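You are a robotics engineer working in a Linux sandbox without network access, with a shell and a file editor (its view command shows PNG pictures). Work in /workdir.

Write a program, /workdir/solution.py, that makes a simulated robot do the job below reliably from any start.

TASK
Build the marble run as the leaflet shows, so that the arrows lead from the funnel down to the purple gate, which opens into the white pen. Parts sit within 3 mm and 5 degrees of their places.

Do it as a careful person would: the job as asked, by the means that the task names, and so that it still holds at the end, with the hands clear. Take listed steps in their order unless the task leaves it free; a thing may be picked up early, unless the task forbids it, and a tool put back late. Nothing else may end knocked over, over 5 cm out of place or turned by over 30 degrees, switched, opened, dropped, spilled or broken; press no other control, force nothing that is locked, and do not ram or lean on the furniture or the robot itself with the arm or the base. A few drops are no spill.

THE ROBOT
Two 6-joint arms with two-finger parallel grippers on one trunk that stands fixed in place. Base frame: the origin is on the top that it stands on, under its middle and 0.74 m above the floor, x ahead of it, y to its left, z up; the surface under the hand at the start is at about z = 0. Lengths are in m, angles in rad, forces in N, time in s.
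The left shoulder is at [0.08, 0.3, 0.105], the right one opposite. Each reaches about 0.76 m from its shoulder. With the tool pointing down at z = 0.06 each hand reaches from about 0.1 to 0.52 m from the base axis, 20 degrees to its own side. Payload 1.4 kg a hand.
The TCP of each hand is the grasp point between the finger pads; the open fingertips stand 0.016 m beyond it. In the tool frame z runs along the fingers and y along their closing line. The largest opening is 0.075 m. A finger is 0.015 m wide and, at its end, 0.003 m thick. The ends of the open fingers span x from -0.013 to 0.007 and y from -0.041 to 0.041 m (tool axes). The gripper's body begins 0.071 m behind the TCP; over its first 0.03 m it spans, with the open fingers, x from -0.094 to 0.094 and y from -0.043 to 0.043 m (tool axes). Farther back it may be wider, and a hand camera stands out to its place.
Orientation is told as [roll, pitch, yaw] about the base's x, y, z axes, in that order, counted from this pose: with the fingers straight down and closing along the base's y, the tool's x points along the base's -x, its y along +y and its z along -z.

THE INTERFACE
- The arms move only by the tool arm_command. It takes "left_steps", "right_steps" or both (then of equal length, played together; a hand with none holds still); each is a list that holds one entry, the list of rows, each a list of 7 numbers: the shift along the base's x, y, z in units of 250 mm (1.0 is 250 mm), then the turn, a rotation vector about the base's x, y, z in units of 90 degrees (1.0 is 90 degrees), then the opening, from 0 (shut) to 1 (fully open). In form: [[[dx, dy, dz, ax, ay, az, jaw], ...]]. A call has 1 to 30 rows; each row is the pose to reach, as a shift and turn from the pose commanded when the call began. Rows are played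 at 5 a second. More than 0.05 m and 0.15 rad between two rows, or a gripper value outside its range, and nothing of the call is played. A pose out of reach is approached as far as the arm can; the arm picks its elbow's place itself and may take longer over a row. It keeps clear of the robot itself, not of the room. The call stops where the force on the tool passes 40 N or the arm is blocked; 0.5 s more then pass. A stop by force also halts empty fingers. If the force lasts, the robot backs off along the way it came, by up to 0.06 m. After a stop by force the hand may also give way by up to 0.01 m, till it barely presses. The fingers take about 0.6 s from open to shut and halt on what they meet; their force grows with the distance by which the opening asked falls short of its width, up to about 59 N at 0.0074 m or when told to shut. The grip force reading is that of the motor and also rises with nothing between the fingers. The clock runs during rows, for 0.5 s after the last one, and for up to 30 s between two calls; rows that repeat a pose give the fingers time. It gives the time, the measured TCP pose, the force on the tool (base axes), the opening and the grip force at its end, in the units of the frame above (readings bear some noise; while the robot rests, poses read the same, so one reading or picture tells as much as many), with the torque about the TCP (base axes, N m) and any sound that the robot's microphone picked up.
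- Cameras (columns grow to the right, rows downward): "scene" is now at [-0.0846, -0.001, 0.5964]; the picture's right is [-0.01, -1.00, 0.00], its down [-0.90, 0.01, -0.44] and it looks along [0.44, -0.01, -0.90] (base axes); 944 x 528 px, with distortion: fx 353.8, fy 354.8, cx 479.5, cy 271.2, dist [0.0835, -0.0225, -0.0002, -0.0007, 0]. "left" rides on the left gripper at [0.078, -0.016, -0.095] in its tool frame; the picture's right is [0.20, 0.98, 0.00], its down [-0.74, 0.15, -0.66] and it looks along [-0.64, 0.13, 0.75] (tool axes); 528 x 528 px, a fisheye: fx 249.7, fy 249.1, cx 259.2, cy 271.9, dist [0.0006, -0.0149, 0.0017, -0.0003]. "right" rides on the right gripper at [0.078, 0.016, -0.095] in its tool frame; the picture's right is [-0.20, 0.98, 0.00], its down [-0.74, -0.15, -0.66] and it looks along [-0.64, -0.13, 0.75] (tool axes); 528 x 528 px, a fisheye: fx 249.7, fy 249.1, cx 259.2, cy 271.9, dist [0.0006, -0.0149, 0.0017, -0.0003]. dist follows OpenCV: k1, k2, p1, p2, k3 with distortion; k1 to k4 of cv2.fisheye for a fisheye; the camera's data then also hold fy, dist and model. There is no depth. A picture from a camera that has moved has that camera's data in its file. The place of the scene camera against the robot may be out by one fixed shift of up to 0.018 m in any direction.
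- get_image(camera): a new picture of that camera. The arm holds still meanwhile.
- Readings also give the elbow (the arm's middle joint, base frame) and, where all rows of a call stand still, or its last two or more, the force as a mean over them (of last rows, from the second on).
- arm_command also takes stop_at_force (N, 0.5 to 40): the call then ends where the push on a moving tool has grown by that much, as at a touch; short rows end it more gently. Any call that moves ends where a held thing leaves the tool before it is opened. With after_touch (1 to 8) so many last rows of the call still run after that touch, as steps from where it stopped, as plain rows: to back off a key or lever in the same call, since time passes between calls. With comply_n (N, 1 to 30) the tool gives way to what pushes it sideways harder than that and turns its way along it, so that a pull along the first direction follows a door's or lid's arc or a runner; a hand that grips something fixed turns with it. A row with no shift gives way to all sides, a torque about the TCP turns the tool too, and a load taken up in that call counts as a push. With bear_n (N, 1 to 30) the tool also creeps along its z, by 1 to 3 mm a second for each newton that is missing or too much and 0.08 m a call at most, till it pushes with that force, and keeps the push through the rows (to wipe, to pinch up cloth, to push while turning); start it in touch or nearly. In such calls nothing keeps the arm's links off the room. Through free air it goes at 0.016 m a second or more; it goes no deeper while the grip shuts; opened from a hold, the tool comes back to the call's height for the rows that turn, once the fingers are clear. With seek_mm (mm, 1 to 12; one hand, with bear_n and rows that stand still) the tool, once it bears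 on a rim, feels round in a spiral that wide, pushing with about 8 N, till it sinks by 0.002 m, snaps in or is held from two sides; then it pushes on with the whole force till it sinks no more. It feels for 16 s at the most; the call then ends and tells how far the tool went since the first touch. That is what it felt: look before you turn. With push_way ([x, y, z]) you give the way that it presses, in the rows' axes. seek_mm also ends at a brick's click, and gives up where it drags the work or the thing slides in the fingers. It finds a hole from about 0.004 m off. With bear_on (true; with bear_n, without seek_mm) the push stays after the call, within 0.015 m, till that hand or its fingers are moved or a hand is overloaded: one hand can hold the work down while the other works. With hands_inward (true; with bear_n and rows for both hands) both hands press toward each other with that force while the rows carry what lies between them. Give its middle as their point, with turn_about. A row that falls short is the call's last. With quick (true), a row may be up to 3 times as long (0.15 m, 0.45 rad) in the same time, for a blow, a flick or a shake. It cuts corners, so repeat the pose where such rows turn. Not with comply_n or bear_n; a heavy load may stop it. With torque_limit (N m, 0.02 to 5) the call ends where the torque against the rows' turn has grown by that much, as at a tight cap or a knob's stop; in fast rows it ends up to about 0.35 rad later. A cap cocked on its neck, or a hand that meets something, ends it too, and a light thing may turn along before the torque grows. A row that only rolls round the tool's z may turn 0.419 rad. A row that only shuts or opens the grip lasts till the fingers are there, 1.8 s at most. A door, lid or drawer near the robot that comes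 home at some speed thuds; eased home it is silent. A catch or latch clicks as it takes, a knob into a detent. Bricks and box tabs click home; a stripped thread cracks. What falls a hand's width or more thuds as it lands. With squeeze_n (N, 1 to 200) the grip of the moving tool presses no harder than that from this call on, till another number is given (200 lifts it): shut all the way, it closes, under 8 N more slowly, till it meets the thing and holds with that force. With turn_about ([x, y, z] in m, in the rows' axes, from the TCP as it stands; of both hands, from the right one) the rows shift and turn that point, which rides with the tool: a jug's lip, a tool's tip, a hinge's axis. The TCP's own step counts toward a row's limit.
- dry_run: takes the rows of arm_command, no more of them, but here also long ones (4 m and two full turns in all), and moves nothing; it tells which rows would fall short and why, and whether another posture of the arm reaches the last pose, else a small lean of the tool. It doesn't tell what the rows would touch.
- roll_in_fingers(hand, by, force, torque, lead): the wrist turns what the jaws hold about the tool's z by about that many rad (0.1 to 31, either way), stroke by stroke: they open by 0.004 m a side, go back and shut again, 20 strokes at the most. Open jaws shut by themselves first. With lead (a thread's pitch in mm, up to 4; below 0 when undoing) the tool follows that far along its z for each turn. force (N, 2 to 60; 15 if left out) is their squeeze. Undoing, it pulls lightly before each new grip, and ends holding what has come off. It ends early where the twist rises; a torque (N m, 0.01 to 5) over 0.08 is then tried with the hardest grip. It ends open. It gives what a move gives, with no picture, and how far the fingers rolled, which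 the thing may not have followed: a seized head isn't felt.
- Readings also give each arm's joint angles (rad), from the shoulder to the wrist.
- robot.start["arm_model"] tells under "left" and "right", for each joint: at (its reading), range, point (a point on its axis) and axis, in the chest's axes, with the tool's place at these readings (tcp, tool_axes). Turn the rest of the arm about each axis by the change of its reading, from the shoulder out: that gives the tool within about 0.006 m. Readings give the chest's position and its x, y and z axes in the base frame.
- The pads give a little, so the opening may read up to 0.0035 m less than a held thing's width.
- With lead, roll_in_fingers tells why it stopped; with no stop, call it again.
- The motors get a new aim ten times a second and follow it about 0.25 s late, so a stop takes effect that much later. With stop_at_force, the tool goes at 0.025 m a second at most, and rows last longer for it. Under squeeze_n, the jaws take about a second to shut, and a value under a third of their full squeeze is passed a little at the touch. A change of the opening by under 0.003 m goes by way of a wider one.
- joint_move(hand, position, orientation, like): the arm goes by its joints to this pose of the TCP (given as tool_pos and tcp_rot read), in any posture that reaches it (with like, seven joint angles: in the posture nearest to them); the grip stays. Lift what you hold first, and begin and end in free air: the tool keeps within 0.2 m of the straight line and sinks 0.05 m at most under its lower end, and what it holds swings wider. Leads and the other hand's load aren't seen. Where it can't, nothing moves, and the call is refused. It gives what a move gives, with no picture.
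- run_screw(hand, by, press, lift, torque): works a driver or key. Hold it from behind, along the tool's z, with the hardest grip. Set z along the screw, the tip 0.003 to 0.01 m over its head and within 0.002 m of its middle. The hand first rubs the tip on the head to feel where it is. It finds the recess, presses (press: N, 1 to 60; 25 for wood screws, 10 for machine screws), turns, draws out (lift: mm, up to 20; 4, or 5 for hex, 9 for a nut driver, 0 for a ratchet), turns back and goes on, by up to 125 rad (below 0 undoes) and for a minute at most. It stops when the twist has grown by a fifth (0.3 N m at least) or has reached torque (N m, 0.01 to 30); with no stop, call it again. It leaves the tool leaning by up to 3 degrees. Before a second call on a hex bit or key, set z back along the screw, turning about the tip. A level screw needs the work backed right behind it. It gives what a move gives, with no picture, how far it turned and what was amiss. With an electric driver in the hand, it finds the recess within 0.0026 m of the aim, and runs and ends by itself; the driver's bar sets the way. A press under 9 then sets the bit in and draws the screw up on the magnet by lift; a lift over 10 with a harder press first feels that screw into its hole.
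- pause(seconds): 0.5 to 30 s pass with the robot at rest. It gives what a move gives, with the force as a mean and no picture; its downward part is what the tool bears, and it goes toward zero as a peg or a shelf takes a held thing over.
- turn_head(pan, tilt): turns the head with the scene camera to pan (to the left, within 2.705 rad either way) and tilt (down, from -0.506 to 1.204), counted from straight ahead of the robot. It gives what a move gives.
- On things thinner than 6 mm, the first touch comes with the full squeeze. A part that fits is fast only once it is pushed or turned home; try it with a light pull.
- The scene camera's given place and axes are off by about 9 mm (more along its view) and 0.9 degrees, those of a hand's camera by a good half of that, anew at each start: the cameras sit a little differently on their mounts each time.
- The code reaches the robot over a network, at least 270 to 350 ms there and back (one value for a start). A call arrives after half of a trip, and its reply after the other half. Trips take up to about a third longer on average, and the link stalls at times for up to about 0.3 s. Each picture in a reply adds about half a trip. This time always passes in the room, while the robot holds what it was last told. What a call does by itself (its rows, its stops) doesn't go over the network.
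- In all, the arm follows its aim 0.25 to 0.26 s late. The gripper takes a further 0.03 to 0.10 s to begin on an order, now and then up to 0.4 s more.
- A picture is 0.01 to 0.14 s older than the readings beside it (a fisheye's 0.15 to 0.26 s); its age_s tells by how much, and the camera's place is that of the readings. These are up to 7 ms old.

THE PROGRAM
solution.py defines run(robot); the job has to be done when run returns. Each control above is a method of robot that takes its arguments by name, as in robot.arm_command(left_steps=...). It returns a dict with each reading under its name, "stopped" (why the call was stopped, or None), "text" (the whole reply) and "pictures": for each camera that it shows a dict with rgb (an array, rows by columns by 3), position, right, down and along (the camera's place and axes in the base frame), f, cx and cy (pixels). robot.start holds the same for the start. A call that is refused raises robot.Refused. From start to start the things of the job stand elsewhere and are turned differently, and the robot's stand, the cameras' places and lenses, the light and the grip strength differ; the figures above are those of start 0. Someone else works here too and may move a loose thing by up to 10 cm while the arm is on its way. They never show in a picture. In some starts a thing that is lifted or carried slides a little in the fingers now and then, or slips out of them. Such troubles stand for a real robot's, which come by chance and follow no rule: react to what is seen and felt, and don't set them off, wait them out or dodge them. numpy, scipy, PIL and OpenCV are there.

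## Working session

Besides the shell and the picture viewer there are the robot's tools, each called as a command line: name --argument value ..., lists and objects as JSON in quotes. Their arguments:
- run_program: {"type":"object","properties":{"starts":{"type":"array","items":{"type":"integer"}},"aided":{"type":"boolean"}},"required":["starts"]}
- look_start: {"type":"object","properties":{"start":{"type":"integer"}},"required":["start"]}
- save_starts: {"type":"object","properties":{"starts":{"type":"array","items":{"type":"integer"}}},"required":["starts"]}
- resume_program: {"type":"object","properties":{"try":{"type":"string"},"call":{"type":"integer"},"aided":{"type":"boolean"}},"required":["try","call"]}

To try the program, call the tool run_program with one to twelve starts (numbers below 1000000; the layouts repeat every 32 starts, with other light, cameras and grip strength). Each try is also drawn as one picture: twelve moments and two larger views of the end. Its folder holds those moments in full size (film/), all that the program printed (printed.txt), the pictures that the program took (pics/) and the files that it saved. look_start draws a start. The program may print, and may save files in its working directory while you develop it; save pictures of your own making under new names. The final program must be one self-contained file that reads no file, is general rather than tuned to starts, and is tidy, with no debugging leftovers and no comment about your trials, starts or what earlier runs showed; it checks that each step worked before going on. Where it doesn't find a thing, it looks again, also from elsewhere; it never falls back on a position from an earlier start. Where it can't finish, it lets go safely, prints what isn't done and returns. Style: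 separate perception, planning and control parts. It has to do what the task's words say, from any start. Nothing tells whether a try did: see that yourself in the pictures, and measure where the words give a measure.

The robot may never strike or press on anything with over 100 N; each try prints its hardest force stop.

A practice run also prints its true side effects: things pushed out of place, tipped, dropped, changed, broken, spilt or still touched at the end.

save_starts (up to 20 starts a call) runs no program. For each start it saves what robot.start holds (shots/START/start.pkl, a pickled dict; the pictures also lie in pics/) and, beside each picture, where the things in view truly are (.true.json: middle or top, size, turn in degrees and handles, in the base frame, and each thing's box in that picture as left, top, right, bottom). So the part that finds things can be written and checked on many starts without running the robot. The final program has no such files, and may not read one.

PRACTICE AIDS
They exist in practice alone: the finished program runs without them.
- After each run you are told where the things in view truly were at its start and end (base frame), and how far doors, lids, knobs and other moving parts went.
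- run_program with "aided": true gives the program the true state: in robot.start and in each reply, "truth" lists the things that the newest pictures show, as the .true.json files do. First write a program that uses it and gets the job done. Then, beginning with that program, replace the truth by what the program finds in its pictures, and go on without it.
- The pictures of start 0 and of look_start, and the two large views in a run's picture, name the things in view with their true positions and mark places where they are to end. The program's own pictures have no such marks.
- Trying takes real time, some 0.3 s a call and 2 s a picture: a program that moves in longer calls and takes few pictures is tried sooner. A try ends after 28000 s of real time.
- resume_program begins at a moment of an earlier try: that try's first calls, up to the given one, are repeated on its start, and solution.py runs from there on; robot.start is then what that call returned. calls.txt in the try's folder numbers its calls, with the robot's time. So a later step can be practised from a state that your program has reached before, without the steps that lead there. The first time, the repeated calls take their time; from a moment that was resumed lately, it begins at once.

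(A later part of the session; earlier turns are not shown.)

```bash
cd /workdir; ls; ls dev dev/src; wc -l dev/src/*; ls runs | tail -20
```

```text
dev
pics
runs
shots
solution.py
start0
v
dev:
P.json
P_gamma.json
__pycache__
all_plan.sh
an1.py
an2.py
an3.py
an4.py
an5.py
an6.py
an7.py
an8.py
an9.py
base.py
build.sh
calib.py
calib2.py
col.py
crops.py
ed.py
exp_body.py
fing.py
fing2.py
hook.py
ikfit.py
kin0.py
lay.py
leaf.py
leaf2.py
lib.py
mont.py
rect.py
rect2.py
replay.py
sheet.py
src
src_bak_0
src_run16
survey.py
t1.py
t2.py
t3.py
t4.py
t5.py
t6.py
t7.py
t_body.py
t_body2.py
t_body3.py
t_find.py
t_plan.py
t_why.py
t_why2.py
tile.py
tri.py
walls.py
z2.py
zoom.py

dev/src:
00_head.py
10_shape.py
20_kit.py
25_arm.py
28_room.py
30_picture.py
33_search.py
36_world.py
50_plan.py
60_control.py
70_job.py
   108 dev/src/00_head.py
   104 dev/src/10_shape.py
   170 dev/src/20_kit.py
    93 dev/src/25_arm.py
    46 dev/src/28_room.py
   215 dev/src/30_picture.py
   128 dev/src/33_search.py
   374 dev/src/36_world.py
   340 dev/src/50_plan.py
    99 dev/src/60_control.py
   369 dev/src/70_job.py
  2046 total
013_start0
014_start0
014_start37
015_start0
016_start0
016_start2
016_start3
016_start5
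016_start6
016_start7
017_start7
018_start24
019_start1
019_start11
019_start15
019_start23
019_start24
019_start4
019_start8
019_start9
```

```bash
cd /workdir/dev; cat src/00_head.py src/10_shape.py src/20_kit.py src/25_arm.py src/28_room.py
```

```text
"""Builds the marble run of the leaflet with two soft arms and three cameras.

The file has five parts: geometry and models (the kit, the arms), perception (fits those models
to pictures), planning (grasps, hand-overs, paths), control (arm motion) and the job itself.
Lengths are in m and angles in rad; poses are 4 x 4 matrices in the base frame.
"""
import itertools
from collections import Counter
from dataclasses import dataclass, field

import cv2
import numpy as np
from scipy.sparse.csgraph import dijkstra
from scipy.spatial import ConvexHull
from scipy.spatial.transform import Rotation

MM = 1e-3
DEG = np.pi / 180
UP = np.array([0.0, 0.0, 1.0])
HANDS = ("left", "right")
SIDE = {"left": 1.0, "right": -1.0}


# ======================================================================================
# Geometry
# ======================================================================================

def axis_turn(axis, angle):
    """Rotation matrices about the x (0), y (1) or z (2) axis; angle may be an array."""
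    angle = np.asarray(angle, float)
    i, j = (axis + 1) % 3, (axis + 2) % 3
    out = np.zeros(angle.shape + (3, 3))
    out[..., axis, axis] = 1
    out[..., i, i] = out[..., j, j] = np.cos(angle)
    out[..., j, i] = np.sin(angle)
    out[..., i, j] = -out[..., j, i]
    return out


def frame(turn=np.eye(3), place=(0, 0, 0)):
    """Poses from rotation matrices and positions, which broadcast against each other."""
    turn, place = np.asarray(turn, float), np.asarray(place, float)
    out = np.zeros(np.broadcast_shapes(turn.shape[:-2], place.shape[:-1]) + (4, 4))
    out[..., :3, :3], out[..., :3, 3], out[..., 3, 3] = turn, place, 1
    return out


def upright(x, y, z=0.0, yaw=0.0):
    return frame(axis_turn(2, yaw), np.stack(np.broadcast_arrays(x, y, z), -1))


def inverse(pose):
    turn = np.swapaxes(pose[..., :3, :3], -1, -2)
    return frame(turn, -(turn @ pose[..., :3, 3:])[..., 0])


def carry(pose, points):
    """Points (n x 3) given in the axes of one or many poses, in the outer frame."""
    return points @ np.swapaxes(pose[..., :3, :3], -1, -2) + pose[..., None, :3, 3]


def shifted(pose, shift):
    return frame(pose[..., :3, :3], pose[..., :3, 3] + shift)


def twist_pose(twist):
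    """The pose of a shift and a rotation vector, given as six numbers."""
    return frame(Rotation.from_rotvec(twist[3:]).as_matrix(), twist[:3])


def pose_twist(pose):
    return np.r_[pose[:3, 3], Rotation.from_matrix(pose[:3, :3]).as_rotvec()]


def pose_step(start, end):
    """Shift and rotation vector, in base axes, that lead from one pose to another."""
    return np.r_[end[:3, 3] - start[:3, 3], Rotation.from_matrix(end[:3, :3] @ start[:3, :3].T).as_rotvec()]


def stepped(pose, step):
    return frame(Rotation.from_rotvec(step[3:]).as_matrix() @ pose[:3, :3], pose[:3, 3] + step[:3])


def yaw_of(pose):
    return np.arctan2(pose[..., 1, 0], pose[..., 0, 0])


def lean_of(pose):
    return np.arccos(np.clip(pose[..., 2, 2], -1, 1))


def wrap(angle):
    return (angle + np.pi) % (2 * np.pi) - np.pi


def length(vectors):
    return np.sqrt((vectors * vectors).sum(-1))


def unit(vectors):
    return vectors / np.maximum(length(vectors), 1e-12)[..., None]


def ramp(value, low, high):
    """0 at low, 1 at high and clipped beyond; low may be the larger one."""
    return np.clip((value - low) / (high - low), 0, 1)


# ======================================================================================
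# Models: shapes
# ======================================================================================

COLOURS = ("none", "red", "orange", "brown", "tan", "yellow", "green", "blue", "purple",
           "white", "cream", "black", "hole")
COLOUR = {name: index for index, name in enumerate(COLOURS)}
INK = COLOUR["white"], COLOUR["black"]
EDGE_SPACING = 1.5 * MM


class Shape:
    """A union of upright truncated cones and convex hulls, each of one colour.

    cones: (colour, x, y, z0, z1, r0, r1); hulls: (colour, corners).
    """

    def __init__(self, cones=(), hulls=()):
        self.cones = np.array([cone[1:] for cone in cones], float).reshape(-1, 6)
        self.colours = np.array([COLOUR[solid[0]] for solid in (*cones, *hulls)])
        rings = sorted({(x, y, z, r) for x, y, z0, z1, r0, r1 in self.cones for z, r in ((z0, r0), (z1, r1))})
        edges = [self._ring(*ring) for ring in rings]
        self.planes = []
        for _, corners in hulls:
            planes, creases = self._hull(np.array(corners, float))
            self.planes.append(planes)
            edges += [self._line(*crease) for crease in creases]
        self.points, self.tangents = (np.concatenate(column) for column in zip(*edges))
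        self.middle = (self.points.min(0) + self.points.max(0)) / 2
        self.reach = length(self.points - self.middle).max() + MM

    @staticmethod
    def _ring(x, y, z, radius):
        angle = np.linspace(0, 2 * np.pi, max(6, int(2 * np.pi * radius / EDGE_SPACING)), endpoint=False)
        cos, sin, zero = np.cos(angle), np.sin(angle), 0 * angle
        return np.c_[x + radius * cos, y + radius * sin, z + zero], np.c_[-sin, cos, zero]

    @staticmethod
    def _line(start, end):
        count = max(1, int(length(end - start) / EDGE_SPACING))
        along = (np.arange(count)[:, None] + 0.5) / count
        return start + along * (end - start), np.tile(unit(end - start), (count, 1))

    @staticmethod
    def _hull(corners):
        hull = ConvexHull(corners)
        creases = [corners[np.delete(face, k)] for i, face in enumerate(hull.simplices)
                   for k, j in enumerate(hull.neighbors[i])
                   if i < j and hull.equations[i, :3] @ hull.equations[j, :3] < 0.9999]
        return np.unique(hull.equations.round(8), axis=0), creases

    def edges(self, eye):
        """Points and tangents of all edges, with the cones' flanks as seen from eye."""
        edges = [(self.points, self.tangents)]
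        for x, y, z0, z1, r0, r1 in self.cones:
            cos = (r0 + (r1 - r0) * (eye[2] - z0) / (z1 - z0)) / max(np.hypot(eye[0] - x, eye[1] - y), 1e-6)
            if abs(cos) < 1 and z1 - z0 > MM:
                for angle in np.arctan2(eye[1] - y, eye[0] - x) + np.arccos(cos) * np.array([-1, 1]):
                    out = np.array([np.cos(angle), np.sin(angle), 0])
                    edges.append(self._line(np.array([x, y, z0]) + r0 * out, np.array([x, y, z1]) + r1 * out))
        return (np.concatenate(column) for column in zip(*edges))

    def cast(self, eye, rays):
        """Distance to, and colour of, what unit rays from eye meet first (inf if nothing)."""
        with np.errstate(divide="ignore", invalid="ignore"):
            hits = np.column_stack([self._cast_cones(eye, rays)]
                                   + [self._cast_hull(planes, eye, rays) for planes in self.planes])
        return hits.min(1), self.colours[hits.argmin(1)]

    def _cast_cones(self, eye, rays):
        x, y, z0, z1, r0, r1 = self.cones.T
        ex, ey, (dx, dy, dz) = eye[0] - x, eye[1] - y, rays.T[:, :, None]
        slope = (r1 - r0) / (z1 - z0)
        radius = r0 + slope * (eye[2] - z0)
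        a = dx * dx + dy * dy - (slope * dz) ** 2
        b = ex * dx + ey * dy - radius * slope * dz
        root = np.sqrt(b * b - a * (ex * ex + ey * ey - radius * radius))
        first = np.full(a.shape, np.inf)
        for t in ((-b - root) / a, (-b + root) / a):
            z = eye[2] + t * dz
            first = np.where((t > 0) & (t < first) & (z >= z0) & (z <= z1), t, first)
        for z, r in ((z0, r0), (z1, r1)):
            t = (z - eye[2]) / dz
            first = np.where((t > 0) & (t < first) & ((ex + t * dx) ** 2 + (ey + t * dy) ** 2 <= r * r), t, first)
        return first

    @staticmethod
    def _cast_hull(planes, eye, rays):
        rate = rays @ planes[:, :3].T + 1e-12
        t = -(planes[:, :3] @ eye + planes[:, 3]) / rate
        enter, leave = np.where(rate < 0, t, -np.inf).max(1), np.where(rate > 0, t, np.inf).min(1)
        return np.where((enter < leave) & (enter > 0), enter, np.inf)


def box(colour, xs, ys, zs):
    return colour, np.array(list(itertools.product(xs, ys, zs))) * MM


def lathe(colour, profile, x=0.0, y=0.0):
    """Cones of a turned body; profile lists (height, radius) upward, in mm."""
    return [(colour, *(MM * np.array([x, y, z0, z1, r0, r1])))
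            for (z0, r0), (z1, r1) in zip(profile, profile[1:]) if z1 > z0]


# ======================================================================================
# Models: the kit and the leaflet's design (sizes in mm)
# ======================================================================================

STOREY = 38 * MM
SPIGOT = 11 * MM
FIRST_FOOT = 21 * MM
PEGS = {"A": (-77.5, 58.45), "B": (57.5, 58.45), "C": (-10.0, -58.45)}
LEAFLET_LEAN = 27 * DEG

# The leaflet's steps, one storey each. A chute's arrow runs from its first peg to its second;
# the gate's spout points along the board's x, into the pen.
DESIGN = (
    (("gate", "C"), ("tube", "A"), ("tube", "B")),
    (("blue chute", "BC"), ("tube", "A")),
    (("green chute", "AB"), ("tube", "C")),
    (("yellow chute", "CA"), ("tube", "B")),
    (("red chute", "BC"), ("tube", "A")),
    (("roof", "A"), ("roof", "C"), ("funnel", "B")),
)


@dataclass(eq=False)
class Kind:
    """A sort of thing, with its origin in the middle of its foot."""
    name: str
    shape: Shape
    blocks: list           # room taken: x, y, half length, half width, corner radius, z0, z1
    probes: dict           # colour: points that show it from any side
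    search_turns: np.ndarray = field(default_factory=lambda: np.zeros(1))
    headings: tuple = ()   # turns that only a detail (arrow, spout) tells apart
    sockets: tuple = (0,)  # their places along x
    grip_width: float = 44 * MM
    grip_height: float = 24 * MM
    top_grip_width: float = 44 * MM
    top_grip_height: float = 40 * MM

    @property
    def colour(self):
        return COLOURS[self.shape.colours[0]]

    @property
    def core(self):
        """Points well inside it."""
        return MM * np.array([(x + u * (half_x + 0.6 * radius), y + v * (half_y + 0.6 * radius), (z0 + z1) / 2)
                              for x, y, half_x, half_y, radius, z0, z1 in self.blocks
                              for u, v in ((0, 0), (-1, 0), (1, 0), (0, -1), (0, 1))])

    @property
    def round(self):
        return len(self.search_turns) == 1 and not self.headings


def circle(radius, z, x=0.0, y=0.0):
    return [(x + radius * np.cos(angle), y + radius * np.sin(angle), z) for angle in np.arange(8) * np.pi / 4]


def tube_cones(colour, x=0.0):
    return (lathe(colour, [(0, 21.9), (37, 21.9), (37, 16.4), (46.7, 16.4), (48.8, 14.8)], x)
            + lathe("hole", [(48.7, 11.4), (48.82, 11.4)], x))


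def tube_blocks(x=0.0):
    return [(x, 0, 0, 0, 22, 0, 37), (x, 0, 0, 0, 16.5, 37, 49)]


def tube_probes(x=0.0):
    return circle(18, 3, x) + circle(18, 35, x)


def arrow(colour, place):
    """Two thin hulls; place maps (along, across, lift) to the chute's axes."""
    shaft, head = [(-22, -2.7), (-22, 2.7), (4, -2.7), (4, 2.7)], [(4, -7), (4, 7), (22, 0)]
    return [(colour, MM * np.array([place(u, v, lift) for u, v in corners for lift in (0, 0.1)]))
            for corners in (shaft, head)]


def chute(colour):
    ink = "black" if colour == "yellow" else "white"
    hulls = [box(colour, (-52, 52), ys, zs)
             for ys, zs in (((-13.9, -10), (6, 28.6)), ((10, 13.9), (6, 28.6)), ((-10, 10), (6.1, 18)))]
    hulls += arrow(ink, lambda u, v, lift: (u, v, 18 + lift))
    hulls += arrow(ink, lambda u, v, lift: (u, 13.9 + lift, 16.7 + v))
    hulls += arrow(ink, lambda u, v, lift: (u, -13.9 - lift, 16.7 + v))
    channel = [(x, y, 26) for x in (-35, -12, 12, 35) for y in (-11, 11)]
    return Kind(colour + " chute", Shape(tube_cones(colour, -67.5) + tube_cones(colour, 67.5), hulls),
                tube_blocks(-67.5) + tube_blocks(67.5) + [(0, 0, 50, 14, 0, 6, 29)],
                {colour: tube_probes(-67.5) + tube_probes(67.5) + channel},
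                np.arange(36) * 5 * DEG, (0, np.pi), (-67.5 * MM, 67.5 * MM), 28 * MM, 20 * MM)


def gate():
    spout = [(x, y, z) for y in (-8.4, 8.4) for x, z in ((29, 12.5), (29, 14.5), (18, 14), (18, 17))]
    return Kind("gate", Shape(tube_cones("purple"), [("purple", MM * np.array(spout))]),
                tube_blocks() + [(24, 0, 5, 8.5, 0, 12, 17)], {"purple": tube_probes()},
                headings=tuple(np.arange(36) * 10 * DEG), grip_height=27 * MM)


def board():
    cones = [cone for x in (-95, 95) for y in (-77, 77) for cone in lathe("brown", [(0, 20), (18, 20), (20, 18.5)], x, y)]
    cones += [cone for x, y in PEGS.values() for cone in lathe("tan", [(20, 16), (30, 16), (32, 15.4)], x, y)]
    hulls = [("brown", np.r_[box("", (-x, x), (-y, y), (0, 18))[1], box("", (-u, u), (-v, v), (20,))[1]])
             for x, y, u, v in ((115, 77, 113.5, 77), (95, 97, 95, 95.5))]
    hulls += [box("white", xs, ys, (20, 29.6)) for xs, ys in (
        ((16, 101), (-89.9, -86.4)), ((16, 101), (-30.8, -27.3)), ((16, 19.5), (-89.9, -27.3)), ((97.5, 101), (-89.9, -27.3)))]
    rim = ([(x, y, 20) for x in np.linspace(-90, 90, 6) for y in (-92, 88)]
           + [(x, y, 20) for x in (-108, 108) for y in np.linspace(-70, 70, 5)])
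    return Kind("board", Shape(cones, hulls),
                [(0, 0, 95, 77, 20, 0, 20), (58.5, -58.5, 42.5, 31.5, 0, 20, 30)]
                + [(x, y, 0, 0, 16.5, 20, 32) for x, y in PEGS.values()],
                {"brown": rim, "tan": [point for x, y in PEGS.values() for point in circle(10, 32, x, y)]},
                np.arange(90) * 4 * DEG)


def leaflet():
    """The sheet faces its own -y; it is known by the brown boards drawn on it."""
    def on_sheet(u, v):
        return u, v * np.sin(LEAFLET_LEAN), v * np.cos(LEAFLET_LEAN)

    corners = [on_sheet(u, v) for u in (-210, 210) for v in (0, 303)] + [(u, 190, 0) for u in (-210, 210)]
    drawn = [(-186, 188), (-150, 203), (-132, 200), (-108, 176), (-52, 185), (-30, 170), (30, 180), (52, 167),
             (104, 175), (132, 165), (188, 172), (-188, 30), (-130, 38), (-106, 30), (-52, 38), (-18, 32),
             (58, 50), (94, 30), (94, 60), (140, 80), (186, 70), (186, 108), (120, 28)]
    steps = [(0, on_sheet(0, v)[1] + 20, 210, 20, 0, 0, on_sheet(0, v + 38)[2]) for v in range(0, 300, 38)]
    return Kind("leaflet", Shape([], [("white", MM * np.array(corners))]), steps,
                {"brown": [on_sheet(*point) for point in drawn]}, np.arange(-130, -49, 2) * DEG)


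def dish():
    corners = [point for x in (-23, 23) for y in (-23, 23) for z in (0, 22) for point in circle(12, z, x, y)]
    return Kind("dish", Shape([], [("brown", MM * np.array(corners))]), [(0, 0, 25, 25, 12, 0, 23)],
                {"brown": [(x, y, 20) for x in (-27, 0, 27) for y in (-27, 0, 27) if x or y]}, np.arange(9) * 10 * DEG)


FULL_OPENING = 75 * MM
BOARD, LEAFLET, DISH = board(), leaflet(), dish()
PARTS = {kind.name: kind for kind in (
    *map(chute, ("red", "green", "blue", "yellow")),
    gate(),
    Kind("tube", Shape(tube_cones("tan")), tube_blocks(), {"tan": tube_probes()}),
    Kind("roof", Shape(lathe("orange", [(0, 21.9), (16.5, 21.9), (40.5, 4.3)])),
         [(0, 0, 0, 0, 22, 0, 22), (0, 0, 0, 0, 14, 22, 42)],
         {"orange": circle(18, 3) + circle(18, 15) + circle(3, 35)}, grip_height=15 * MM, top_grip_height=19 * MM),
    Kind("funnel", Shape(lathe("cream", [(0, 21.9), (19.5, 21.9), (31.8, 29.3), (42, 29.3)])
                         + lathe("hole", [(41.9, 25.8), (42.02, 25.8)])),
         [(0, 0, 0, 0, 22, 0, 20), (0, 0, 0, 0, 29.5, 20, 42)], {},
         grip_width=59 * MM, grip_height=35 * MM, top_grip_width=59 * MM, top_grip_height=43 * MM),
)}

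EXPECTED = Counter([BOARD, LEAFLET] + [PARTS[name] for name in PARTS for step in DESIGN for used, _ in step if used == name] + [DISH])


@dataclass(eq=False)
class Slot:
    """The place of one part in the design; part is what has been seated there."""
    kind: Kind
    storey: int
    pegs: str
    part: object = None

    @property
    def on_board(self):
        ends = MM * np.array([PEGS[peg] for peg in self.pegs])
        run = ends[-1] - ends[0]
        return upright(*ends.mean(0), FIRST_FOOT + self.storey * STOREY, np.arctan2(run[1], run[0]))

    def __str__(self):
        return f"{self.kind.name} on {'-'.join(self.pegs)} in storey {self.storey + 1}"


# ======================================================================================
# Models: the arms
# ======================================================================================
# The hand's axes have z up the wrist, y along the closing line and x away from the camera.
# Joints are counted from the pose with the upper arm upright and the fingers down.

ARM_FOOT = {hand: np.array([0.06, 0.3 * SIDE[hand], 0.105]) for hand in HANDS}
LINKS = ((2, (0.02, 0, 0)), (1, (0, 0, 0.264)), (1, (0.245, 0, 0.06)), (1, (0, 0, -0.074)),
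         (0, (0, 0, 0)), (2, (-0.044, 0, -0.1663)))  # axis of the joint, then the link beyond it
JOINT_LOW = np.array([-2.58, -1.535, -1.536, -3.106, -1.535, -2.059])
JOINT_HIGH = np.array([2.58, 2.059, 1.483, -0.036, 1.535, 2.059])
STIFFNESS = np.array([80.0, 80.0, 80.0, 10.0, 10.0, 10.0])       # N m per rad
FRICTION_LAG = np.array([3.6, 10.5, 4.3, 3.8, 3.6, 4.0]) * 1e-3  # a joint stops this short of its aim
BACKLASH = np.array([2.2, 0.4, 0.3, 0.2, 0.75, 0.9]) * 1e-3
PARKED = np.array([0.0, -0.35, -0.65, -0.75, 0.0, 0.0])


def tool_pose(readings, hand):
    return frame(Rotation.from_euler("xyz", readings[hand + "_tcp_rot"]).as_matrix(), readings[hand + "_tool_pos"])


def link_poses(joints):
    """Poses (..., 7, 4, 4) of the six joints and the hand, from the arm's foot."""
    turn, place = np.broadcast_to(np.eye(3), joints.shape[:-1] + (3, 3)), np.zeros(joints.shape[:-1] + (3,))
    poses = []
    for (axis, link), angle in zip(LINKS, np.moveaxis(joints, -1, 0)):
        turn = turn @ axis_turn(axis, angle)
        poses.append(frame(turn, place))
        place = place + turn @ link
    return np.stack(poses + [frame(turn, place)], -3)


def solve_joints(pose):
    """The joints that give hand poses, from the arm's foot; nan where these are out of reach."""
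    (_, (offset, _, _)), (_, (_, _, upper)), (_, (run, _, rise)), (_, (_, _, drop)), _, (_, tool) = LINKS
    wrist = pose[..., :3, 3] - pose[..., :3, :3] @ tool
    swing = np.arctan2(wrist[..., 1], wrist[..., 0])
    turn = axis_turn(2, -swing) @ pose[..., :3, :3]
    pitch = np.arctan2(turn[..., 0, 2], turn[..., 2, 2])
    out = np.hypot(wrist[..., 0], wrist[..., 1]) - offset - drop * np.sin(pitch)
    up = wrist[..., 2] - drop * np.cos(pitch)
    fore = np.hypot(run, rise)
    with np.errstate(invalid="ignore"):
        bend = np.arccos((out * out + up * up - upper * upper - fore * fore) / (2 * upper * fore))
    shoulder = np.arctan2(out, up) - np.arctan2(fore * np.sin(bend), upper + fore * np.cos(bend))
    elbow = bend - np.arctan2(run, rise)
    return np.stack([swing, shoulder, elbow, pitch - shoulder - elbow, -np.arcsin(np.clip(turn[..., 1, 2], -1, 1)),
                     np.arctan2(turn[..., 1, 0], turn[..., 1, 1])], -1)


def joint_twists(poses):
    """Twists (6 x 6; the origin's velocity, then the turn) that the joints give to the hand."""
    axes = np.array([pose[:3, axis] for pose, (axis, _) in zip(poses, LINKS)])
    return np.r_[np.cross(poses[:6, :3, 3], axes).T, axes.T]


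def finger_shape(side):
    knee = [(27.4, 0, 13.8), (27.4, 2.5, 13.8), (-6.8, 0, 13.8), (-6.8, 7.1, 13.8)]
    tip = [(x, y, -13.8) for x in (-6.3, 5.8) for y in (0, 2.5)]
    root = [(31.1, 0, 20), (44.2, 0, 56), (44.2, 14, 56)] + [(-6.8, y, z) for y in (0, 22.5) for z in (51.4, 56)]
    return Shape([], [("black", MM * np.array(knee + end) * [1, side, 1]) for end in (tip, root)])


FINGERS = {side: finger_shape(side) for side in (1, -1)}
GRIPPER_BODY = Shape(lathe("black", [(90, 32), (200, 32)], 44), [box("black", (-12, 80), (-62, 62), (50, 92))])

# Balls (x, y, z, radius; mm) that cover a finger, from its inner face, and the rest of the hand.
FINGER_BALLS = MM * np.array([(-4, 2, -13, 3), (4, 2, -13, 3), (-3, 3, -2, 4), (10, 3, -2, 4), (-2, 4, 14, 5),
                              (22, 3, 14, 5), (0, 8, 32, 8), (28, 6, 32, 7), (4, 11, 53, 12), (33, 10, 53, 11)])
HAND_BALLS = MM * np.array([(x, y, 88, 21) for x in (8, 42, 76) for y in (-28, 0, 28)]
                           + [(44, 0, 125, 36), (44, 0, 166, 40), (-5, 0, 135, 18), (-45, 0, 120, 20)])
CAMERA_BALL = MM * np.array([0, 0, -12, 25])  # in the camera's axes
NOMINAL_CAMERA_BALL = MM * np.array([-86, 0, 104, 40])  # in the hand's, wide enough for either side
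ARM_BALLS = ((3, (0, 0, 0), 0.042), (2, (0.17, 0, 0.055), 0.04), (2, (0.09, 0, 0.045), 0.055),
             (2, (0, 0, 0), 0.06), (1, (0, 0, 0.18), 0.05))  # joint, place in its axes, radius
UPPER_ARM_RADIUS = 0.04


def finger_balls(opening):
    return np.concatenate([(FINGER_BALLS + [0, opening / 2, 0, 0]) * [1, side, 1, 1] for side in (1, -1)])


# What stands on the table of the robot itself, as blocks in the base frame: feet and camera mast.
ROBOT_BLOCKS = ([block for y in (-300, 300) for block in ((60, y, 36, 100, 0, 0, 8), (60, y, 0, 0, 40, 0, 145))]
                + [(5, 0, 0, 0, 52, 0, 50), (-10, 0, 15, 0, 30, 0, 250), (-45, 0, 45, 0, 40, 250, 700)])


def keep_out(side):
    """Blocks around the arms' feet that the robot keeps a hand out of, going by its readings."""
    return ([(60, y, 36, 104, 5, 0, 55) for y in (-300, 300)]
            + [(60, 300 * side, 0, 0, 72, 84, 126), (82, -300 * side, 0, 0, 55, 84, 126)])


# ======================================================================================
# Models: the room that things take
# ======================================================================================

class Room:
    """Rounded blocks, in groups that each have a pose."""
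    HORIZON = 60 * MM  # wider gaps are not told apart

    def __init__(self, groups=()):
        self.groups = []
        for blocks, pose in groups:
            self.add(blocks, pose)

    def add(self, blocks, pose=np.eye(4)):
        blocks = MM * np.array(blocks, float)
        x, y, half_x, half_y, radius, z0, z1 = blocks.T
        low = (x - half_x - radius).min(), (y - half_y - radius).min(), z0.min()
        high = (x + half_x + radius).max(), (y + half_y + radius).max(), z1.max()
        corners = carry(pose, np.array(list(itertools.product(*zip(low, high)))))
        self.groups.append((blocks, inverse(pose), corners.min(0), corners.max(0)))

    def gaps(self, centres, radii=0.0):
        """The gap between each ball (..., 3) and the nearest block; negative where they overlap."""
        points, radii = centres.reshape(-1, 3), np.broadcast_to(radii, centres.shape[:-1]).ravel()
        gaps = np.full(len(points), self.HORIZON)
        reach = radii + self.HORIZON
        for blocks, view, low, high in self.groups:
            near = np.flatnonzero((points[:, 1] + reach > low[1]) & (points[:, 1] - reach < high[1]))
            near = near[((points[near] + reach[near, None] > low) & (points[near] - reach[near, None] < high)).all(1)]
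            x, y, z = carry(view, points[near]).T
            for middle_x, middle_y, half_x, half_y, radius, z0, z1 in blocks if len(near) else ():
                out_x, out_y = np.abs(x - middle_x) - half_x, np.abs(y - middle_y) - half_y
                level = outside(out_x, out_y) - radius
                gaps[near] = np.minimum(gaps[near], outside(level, np.maximum(z0 - z, z - z1)) - radii[near])
        return gaps.reshape(centres.shape[:-1])

    def holds(self, kind, pose):
        """Whether a thing at that pose would lie well inside what is here already."""
        return self.gaps(carry(pose, kind.core)).min() < 0


def outside(first, second):
    """Signed distance from a corner, given the signed distances from its two faces."""
    return np.hypot(np.maximum(first, 0), np.maximum(second, 0)) + np.minimum(np.maximum(first, second), 0)
```

```bash
cd /workdir/dev; cat src/30_picture.py src/33_search.py
```

```text
# ======================================================================================
# Perception: pictures
# ======================================================================================

# Hue in degrees (rising, then falling flank) and saturation (rising, then falling flank).
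COLOUR_RANGE = {
    "red": (-20, -10, 10, 14, 0.25, 0.40, 2.0, 3.0),
    "orange": (10, 14, 25, 28, 0.52, 0.64, 2.0, 3.0),
    "brown": (8, 13, 26, 30, 0.16, 0.27, 0.66, 0.76),
    "tan": (25, 29, 38, 41, 0.22, 0.33, 0.80, 1.10),
    "yellow": (35, 39, 50, 58, 0.42, 0.58, 2.0, 3.0),
    "green": (80, 100, 150, 170, 0.18, 0.32, 2.0, 3.0),
    "blue": (195, 210, 240, 249, 0.18, 0.32, 2.0, 3.0),
    "purple": (243, 252, 285, 300, 0.18, 0.32, 2.0, 3.0),
}
ANY_EDGE = 0.15  # the worth of a nearby edge whose colours do not suit, as under glare
FISHEYE_RIM = 1.05
GAMMA = 2.2


def likeness(colour, rgb):
    """How well white-balanced values (the table is 1) match a named colour, from 0 to 1."""
    hsv = cv2.cvtColor(np.ascontiguousarray(rgb, np.float32).reshape(-1, 1, 3), cv2.COLOR_RGB2HSV)
    hue, saturation, value = np.moveaxis(hsv.reshape(rgb.shape), -1, 0)
    if colour in COLOUR_RANGE:
        h0, h1, h2, h3, s0, s1, s2, s3 = COLOUR_RANGE[colour]
        hue = (hue + 40) % 360 - 40
        return (ramp(hue, h0, h1) * ramp(hue, h3, h2) * ramp(saturation, s0, s1) * ramp(saturation, s3, s2)
                * ramp(value, 0.04, 0.10))
    if colour == "black":
        return ramp(value, 0.75, 0.55) * ramp(saturation * value, 0.22, 0.12)
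    return ramp(saturation, 0.42, 0.26) * ramp(value, 0.25, 0.45)


class Picture:
    """A picture with its lens; pose is the camera's pose as reported."""

    def __init__(self, data):
        self.rgb = data["rgb"].astype(np.float32)
        self.light = None
        self.height, self.width = self.rgb.shape[:2]
        self.focal = np.array([data["f"], data["fy"]])
        self.centre = np.array([data["cx"], data["cy"]])
        self.dist = np.asarray(data["dist"], float)
        self.fisheye = data["model"] == "fisheye"
        axes = np.column_stack([data["right"], data["down"], data["along"]])
        self.pose = frame(Rotation.from_matrix(axes).as_matrix(), data["position"])
        self._maps = {}

    def balance(self, white):
        self.rgb = self.rgb / np.float32(white)
        self.light = self.rgb ** GAMMA

    def project(self, points):
        """Pixels of points given in the camera's axes."""
        x, y, z = np.moveaxis(points, -1, 0)
        if self.fisheye:
            rho = np.hypot(x, y) + 1e-12
            theta = np.arctan2(rho, z)
            scale = theta * np.polyval(np.r_[self.dist[::-1], 1], theta * theta) / rho
            x, y = x * scale, y * scale
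        else:
            k1, k2, p1, p2, k3 = self.dist
            x, y = x / np.maximum(z, 1e-3), y / np.maximum(z, 1e-3)
            r2 = np.minimum(x * x + y * y, 3.2)
            scale = 1 + r2 * (k1 + r2 * (k2 + r2 * k3))
            x, y = (x * scale + 2 * p1 * x * y + p2 * (r2 + 2 * x * x),
                    y * scale + 2 * p2 * x * y + p1 * (r2 + 2 * y * y))
        return np.stack([x, y], -1) * self.focal + self.centre

    def slopes(self, points):
        """Derivatives (n x 2 x 3) of the pixels by the points."""
        steps = 1e-6 * np.eye(3)
        return np.swapaxes(self.project(points[:, None] + steps) - self.project(points)[:, None], 1, 2) / 1e-6

    def shows(self, points, margin=3):
        pixels = self.project(points)
        inside = (pixels > margin).all(-1) & (pixels < np.array([self.width, self.height]) - 1 - margin).all(-1)
        rim = FISHEYE_RIM - margin / self.focal[0] if self.fisheye else 1.1
        return inside & (points[..., 2] > np.cos(rim) * length(points))

    def sample(self, pixels, layer=None):
        """The picture, or a layer of its size, at pixels (any shape, then 2)."""
        layer = self.rgb if layer is None else layer
        flat = pixels.reshape(-1, 2).astype(np.float32)
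        rows = np.pad(flat, ((0, -len(flat) % 1024 or 1024), (0, 0))).reshape(-1, 1024, 2)
        values = cv2.remap(layer, rows, None, cv2.INTER_LINEAR, borderMode=cv2.BORDER_REPLICATE)
        return values.reshape(-1, *layer.shape[2:])[:len(flat)].reshape(pixels.shape[:-1] + layer.shape[2:])

    def colour_map(self, colour):
        if colour not in self._maps:
            self._maps[colour] = likeness(colour, cv2.GaussianBlur(self.rgb, (0, 0), 0.7)).astype(np.float32)
        return self._maps[colour]


def table_grey(values):
    """The table's colour, from values (n x 3) of which most show the table."""
    top = values.max(1)
    values = values[(top - values.min(1) <= 0.25 * top) & (top >= 0.45 * np.percentile(top, 90))]
    if len(values) < 20:
        return None
    low, high = np.percentile(values.sum(1), [40, 90])
    return np.median(values[(values.sum(1) >= low) & (values.sum(1) <= high)], 0)


def cast(bodies, rays):
    """Distance, colour and body index of what the rays of a camera meet first.

    bodies: (shape, pose in the camera's axes).
    """
    depth, colour, owner = np.full(len(rays), np.inf), np.zeros(len(rays), int), np.full(len(rays), -1)
    for index, (shape, pose) in enumerate(bodies):
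        middle = pose[:3, :3] @ shape.middle + pose[:3, 3]
        along = rays @ middle
        near = np.flatnonzero((middle @ middle - along ** 2 < shape.reach ** 2) & (along > -shape.reach))
        if len(near):
            distance, met = shape.cast(inverse(pose)[:3, 3], rays[near] @ pose[:3, :3])
            first = distance < depth[near]
            depth[near[first]], colour[near[first]], owner[near[first]] = distance[first], met[first], index
    return depth, colour, owner


@dataclass
class Outline:
    """Points on the colour borders that a set of bodies should show."""
    body: np.ndarray      # index of the body
    point: np.ndarray     # in that body's axes
    normal: np.ndarray    # in the picture, from the inner to the outer colour
    inner: np.ndarray
    outer: np.ndarray

    def __getitem__(self, keep):
        return Outline(*(column[keep] for column in vars(self).values()))

    def __len__(self):
        return len(self.body)

    def seen_from(self, poses):
        """The points in the camera's axes, for the bodies' poses in those axes."""
        poses = np.asarray(poses)[self.body]
        return np.einsum("nij,nj->ni", poses[:, :3, :3], self.point) + poses[:, :3, 3]


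def outline(picture, bodies, wanted, spacing=3.0):
    """The visible colour borders of the wanted bodies, a point about every spacing pixels."""
    found = [(np.zeros(0, int), np.zeros((0, 3)), np.zeros((0, 3)), np.zeros((0, 3)))]
    for index in wanted:
        shape, pose = bodies[index]
        eye = inverse(pose)[:3, 3]
        points, tangents = shape.edges(eye)
        share = np.minimum(1, EDGE_SPACING * picture.focal[0] / length(points - eye) / spacing)
        keep = np.diff(np.floor(np.cumsum(share)), prepend=0) > 0
        found.append((np.full(keep.sum(), index), points[keep], carry(pose, points[keep]),
                      tangents[keep] @ pose[:3, :3].T))
    body, point, spot, tangent = (np.concatenate(column) for column in zip(*found))
    keep = picture.shows(spot) & (length(np.cross(unit(spot), tangent)) > 0.2)
    keep[keep] = cast(bodies, unit(spot[keep]))[0] > length(spot[keep]) - 0.3 * MM
    body, point, spot, tangent = body[keep], point[keep], spot[keep], tangent[keep]
    across = unit(np.cross(spot, tangent))
    sides = np.concatenate([unit(unit(spot) + sign * 4e-4 * across) for sign in (-1, 1)])
    depth, colour, owner = (column.reshape(2, -1) for column in cast(bodies, sides))
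    own = np.where(owner == body, np.abs(depth - length(spot)), np.inf)
    inner = np.where(own.max(0) < 3 * MM, colour.argmax(0), own.argmin(0))
    rows = np.arange(len(body))
    slopes = picture.slopes(spot)
    along = unit(np.einsum("nij,nj->ni", slopes, tangent))
    normal = np.c_[-along[:, 1], along[:, 0]]
    normal *= (np.sign(np.einsum("ni,nij,nj->n", normal, slopes, across)) * (1 - 2 * inner))[:, None]
    result = Outline(body, point, normal, colour[inner, rows], colour[1 - inner, rows])
    return result[(own.min(0) < 6 * MM) & (result.inner != result.outer)]


def border_match(inner, outer, inside, outside):
    """How well the values on the two sides of a border suit the colours expected there."""
    brighter = (outside.sum(-1) - inside.sum(-1)) / (outside.sum(-1) + inside.sum(-1) + 0.05)
    if inner == "hole":
        return likeness(outer, outside) * ramp(brighter, 0.04, 0.16)
    if inner == "black":
        return likeness(inner, inside) * ramp(brighter, 0.05, 0.25)
    if inner in ("white", "cream") and outer in COLOUR_RANGE:
        return likeness(inner, inside) * likeness(outer, outside)
    if inner in ("white", "cream"):
        return likeness(inner, inside)
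    own = likeness(inner, inside)
    return own * ramp(own - likeness(inner, outside), 0.1, 0.7)


def border_matches(borders, inside, outside):
    """border_match for each border point; the values' first axis runs over these points."""
    match = np.zeros(inside.shape[:-1])
    for inner, outer in set(zip(borders.inner, borders.outer)):
        rows = (borders.inner == inner) & (borders.outer == outer)
        match[rows] = border_match(COLOURS[inner], COLOURS[outer], inside[rows], outside[rows])
    return match


def find_edges(picture, borders, pixels, spans):
    """Looks along each normal, spans pixels either way; gives the edge's offset and quality."""
    widest = int(np.ceil(spans.max()))
    steps = np.arange(-widest - 3, widest + 4)
    light = picture.sample(pixels[:, None] + steps[:, None] * borders.normal[:, None], picture.light)
    profile, grey = light ** (1 / GAMMA), light.mean(-1, keepdims=True)
    tones = np.concatenate([0.6 * grey, light - grey], -1)
    change = length(tones[:, 2:] - tones[:, :-2])[:, 1:-1]
    before, here, after = change[:, :-2], change[:, 1:-1], change[:, 2:]
    contrast = here / GAMMA / (0.02 + grey[:, 1:-5, 0] + grey[:, 5:-1, 0])
    away = steps[3:-3] / spans[:, None]
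    match = np.maximum(border_matches(borders, profile[:, 1:-5], profile[:, 5:-1]), ANY_EDGE * (spans[:, None] < 4))
    quality = match * ramp(contrast, 0.008, 0.04) * ((here >= before) & (here > after) & (np.abs(away) <= 1))
    rows, best = np.arange(len(pixels)), (quality * np.sqrt(contrast) * np.exp(-0.5 * away ** 2)).argmax(1)
    before, here, after = before[rows, best], here[rows, best], after[rows, best]
    fine = 0.5 * (after - before) / np.maximum(2 * here - before - after, 1e-6)
    return best - widest + np.clip(fine, -0.5, 0.5), quality[rows, best]


# ======================================================================================
# Perception: searching a picture for things
# ======================================================================================

CELL = 4 * MM


class Overhead:
    """A picture laid over a rectangle of the table; view is the base frame in the camera's axes."""

    def __init__(self, picture, view, x_range, y_range):
        self.picture, self.view = picture, view
        self.xs, self.ys = np.arange(*x_range, CELL), np.arange(*y_range, CELL)
        self._pixels = {}

    def sample(self, layer, height):
        """A layer of the picture at a height over the table; 0 where that is out of view."""
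        level = round(height / CELL)
        if level not in self._pixels:
            grid = np.stack(np.broadcast_arrays(self.xs[:, None], self.ys, level * CELL), -1)
            points = grid @ self.view[:3, :3].T + self.view[:3, 3]
            self._pixels[level] = self.picture.project(points), self.picture.shows(points)
        pixels, shown = self._pixels[level]
        return self.picture.sample(pixels, layer) * shown

    def peaks(self, score, least):
        """Cells of the local maxima, the best first."""
        score = cv2.GaussianBlur(score, (0, 0), 1.0)
        cells = np.argwhere((score >= cv2.dilate(score, np.ones((9, 9)))) & (score > least))
        return cells[np.argsort(-score[tuple(cells.T)])]


def slid(layer, shift):
    """The layer as read at a shift (x, y; m) from each cell."""
    matrix = np.float32([[1, 0, -shift[1] / CELL], [0, 1, -shift[0] / CELL]])
    return cv2.warpAffine(layer, matrix, layer.shape[::-1])


def colour_seeds(overhead, kind, rest, turns):
    """Poses at which the kind's probes fall on its colours, the best first."""
    probes = {colour: carry(rest, MM * np.array(points, float)) for colour, points in kind.probes.items()}
    layers = {(colour, z): overhead.sample(overhead.picture.colour_map(colour), z)
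              for colour, points in probes.items() for z in set(points[:, 2])}
    best = np.zeros((len(overhead.xs), len(overhead.ys)), np.float32)
    best_turn = np.zeros(best.shape)
    for turn in turns:
        fills = [sum(slid(layers[colour, point[2]], point) for point in points @ axis_turn(2, turn).T) / len(points)
                 for colour, points in probes.items()]
        fill = np.prod(fills, 0) ** (1 / len(fills))
        best_turn[fill > best] = turn
        best = np.maximum(best, fill)
    return [upright(overhead.xs[i], overhead.ys[j], 0, best_turn[i, j]) @ rest for i, j in overhead.peaks(best, 0.4)]


def rim_seeds(overhead, radius, height):
    """Poses at which a bright, colourless ring lies at that height, the best first."""
    picture = overhead.picture
    bright = overhead.sample(np.log(picture.rgb.min(-1) + 0.05), height)
    pale = overhead.sample(picture.colour_map("cream"), height)
    score = np.zeros_like(bright)
    for way in np.array(circle(1, 0) + [point @ axis_turn(2, np.pi / 8) for point in circle(1, 0)]):
        rim, inside, outside = (slid(bright, (radius + extra) * way) for extra in (0, -8 * MM, 8 * MM))
        score += slid(pale, radius * way) * (ramp(rim - inside, -0.02, 0.1) + ramp(rim - outside, -0.02, 0.1)) / 32
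    return [upright(overhead.xs[i], overhead.ys[j]) for i, j in overhead.peaks(score, 0.35)]


def polish(picture, view, kind, pose, others, plane=np.eye(3), turns=1):
    """Slides and turns a pose in the x-y plane of some axes to where the outline suits best.

    Gives the score there, the pose, and the score where it began.
    """
    first = None
    for step, count in ((3 * MM, 4), (1 * MM, 2)):
        body = kind.shape, view @ pose
        borders = outline(picture, [body] + others, [0])
        if len(borders) < max(10, 0.3 * len(outline(picture, [body], [0]))):
            return 0.0, pose, 0.0
        borders = borders[~np.isin(borders.inner, INK)]
        shifts = step * np.arange(-count, count + 1)
        plain = kind.round and abs(pose[:3, 2] @ plane[:, 2]) > 0.99
        x, y, turn = np.array(list(itertools.product(shifts, shifts, [0] if plain else step / 0.07 * np.arange(-turns, turns + 1)))).T
        middle = frame(plane, carry(pose, kind.shape.middle[None])[0])
        trials = middle @ upright(x, y, 0, turn) @ inverse(middle) @ pose
        pixels = picture.project(np.swapaxes(carry(view @ trials, borders.point), 0, 1))
        side = max(1.3, 0.6 * step * picture.focal[0] / length(body[1][:3, 3])) * borders.normal[:, None]
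        inside, outside = picture.sample(pixels - side), picture.sample(pixels + side)
        contrast = ramp(length(inside - outside) / (length(inside + outside) + 0.05), 0.005, 0.05)
        scores = (border_matches(borders, inside, outside) * contrast).mean(0)
        first = scores[len(scores) // 2] if first is None else first
        score, pose = scores.max(), trials[scores.argmax()]
    return score, pose, first


def table_edges(picture, view):
    """The y at which the grey table ends on the right and on the left, as far as is seen."""
    overhead = Overhead(picture, view, (0.0, 0.7), (-1.1, 1.1))
    red, green, blue = (overhead.sample(np.ascontiguousarray(picture.rgb[..., k]), 0) for k in range(3))
    top = np.max([red, green, blue], 0)
    tint = (top - np.min([red, green, blue], 0)) / (top + 1e-3)
    grey = ((tint < 0.07) & (top > 0.45)).sum(0) / np.maximum((top > 0.45).sum(0), 20)
    edges = []
    for side in (-1, 1):
        beyond = np.flatnonzero(overhead.ys * side > 0.33)[::side]
        edges.append(overhead.ys[beyond[np.cumsum(grey[beyond] - 0.35).argmax()]])
    return tuple(edges)


def heading_scores(picture, kind, pose, others):
    """For each of the kind's headings, the area (mm^2) of the picture that agrees with it."""
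    spacing = 1.25
    middle = carry(pose, np.array([[0, 0, 0.02]]))[0]
    across = np.linalg.svd(middle[None])[2][1:]
    grid = MM * np.array(list(itertools.product(np.arange(-34, 34, spacing), repeat=2)))
    points = middle + grid @ across
    points = points[picture.shows(points) & (cast(others, unit(points))[0] > length(middle))]
    own = np.array([np.isin(cast([(kind.shape, pose @ upright(0, 0, 0, turn))], unit(points))[1],
                            [COLOUR[kind.colour], COLOUR["hole"]]) for turn in kind.headings])
    if own.all(0).sum() < 50:
        return np.zeros(len(own))
    pixels = picture.project(points)
    light = picture.sample(pixels, picture.light)
    chroma = light - light.mean(1, keepdims=True)
    usual = np.median(chroma[own.all(0)], 0)
    share = np.clip(chroma @ usual / (usual @ usual + 1e-9), 0, 1.2)
    share *= ramp(picture.sample(pixels, picture.colour_map(kind.colour)), 0.0, 0.3)
    return own @ (share - 0.5) * spacing ** 2
```

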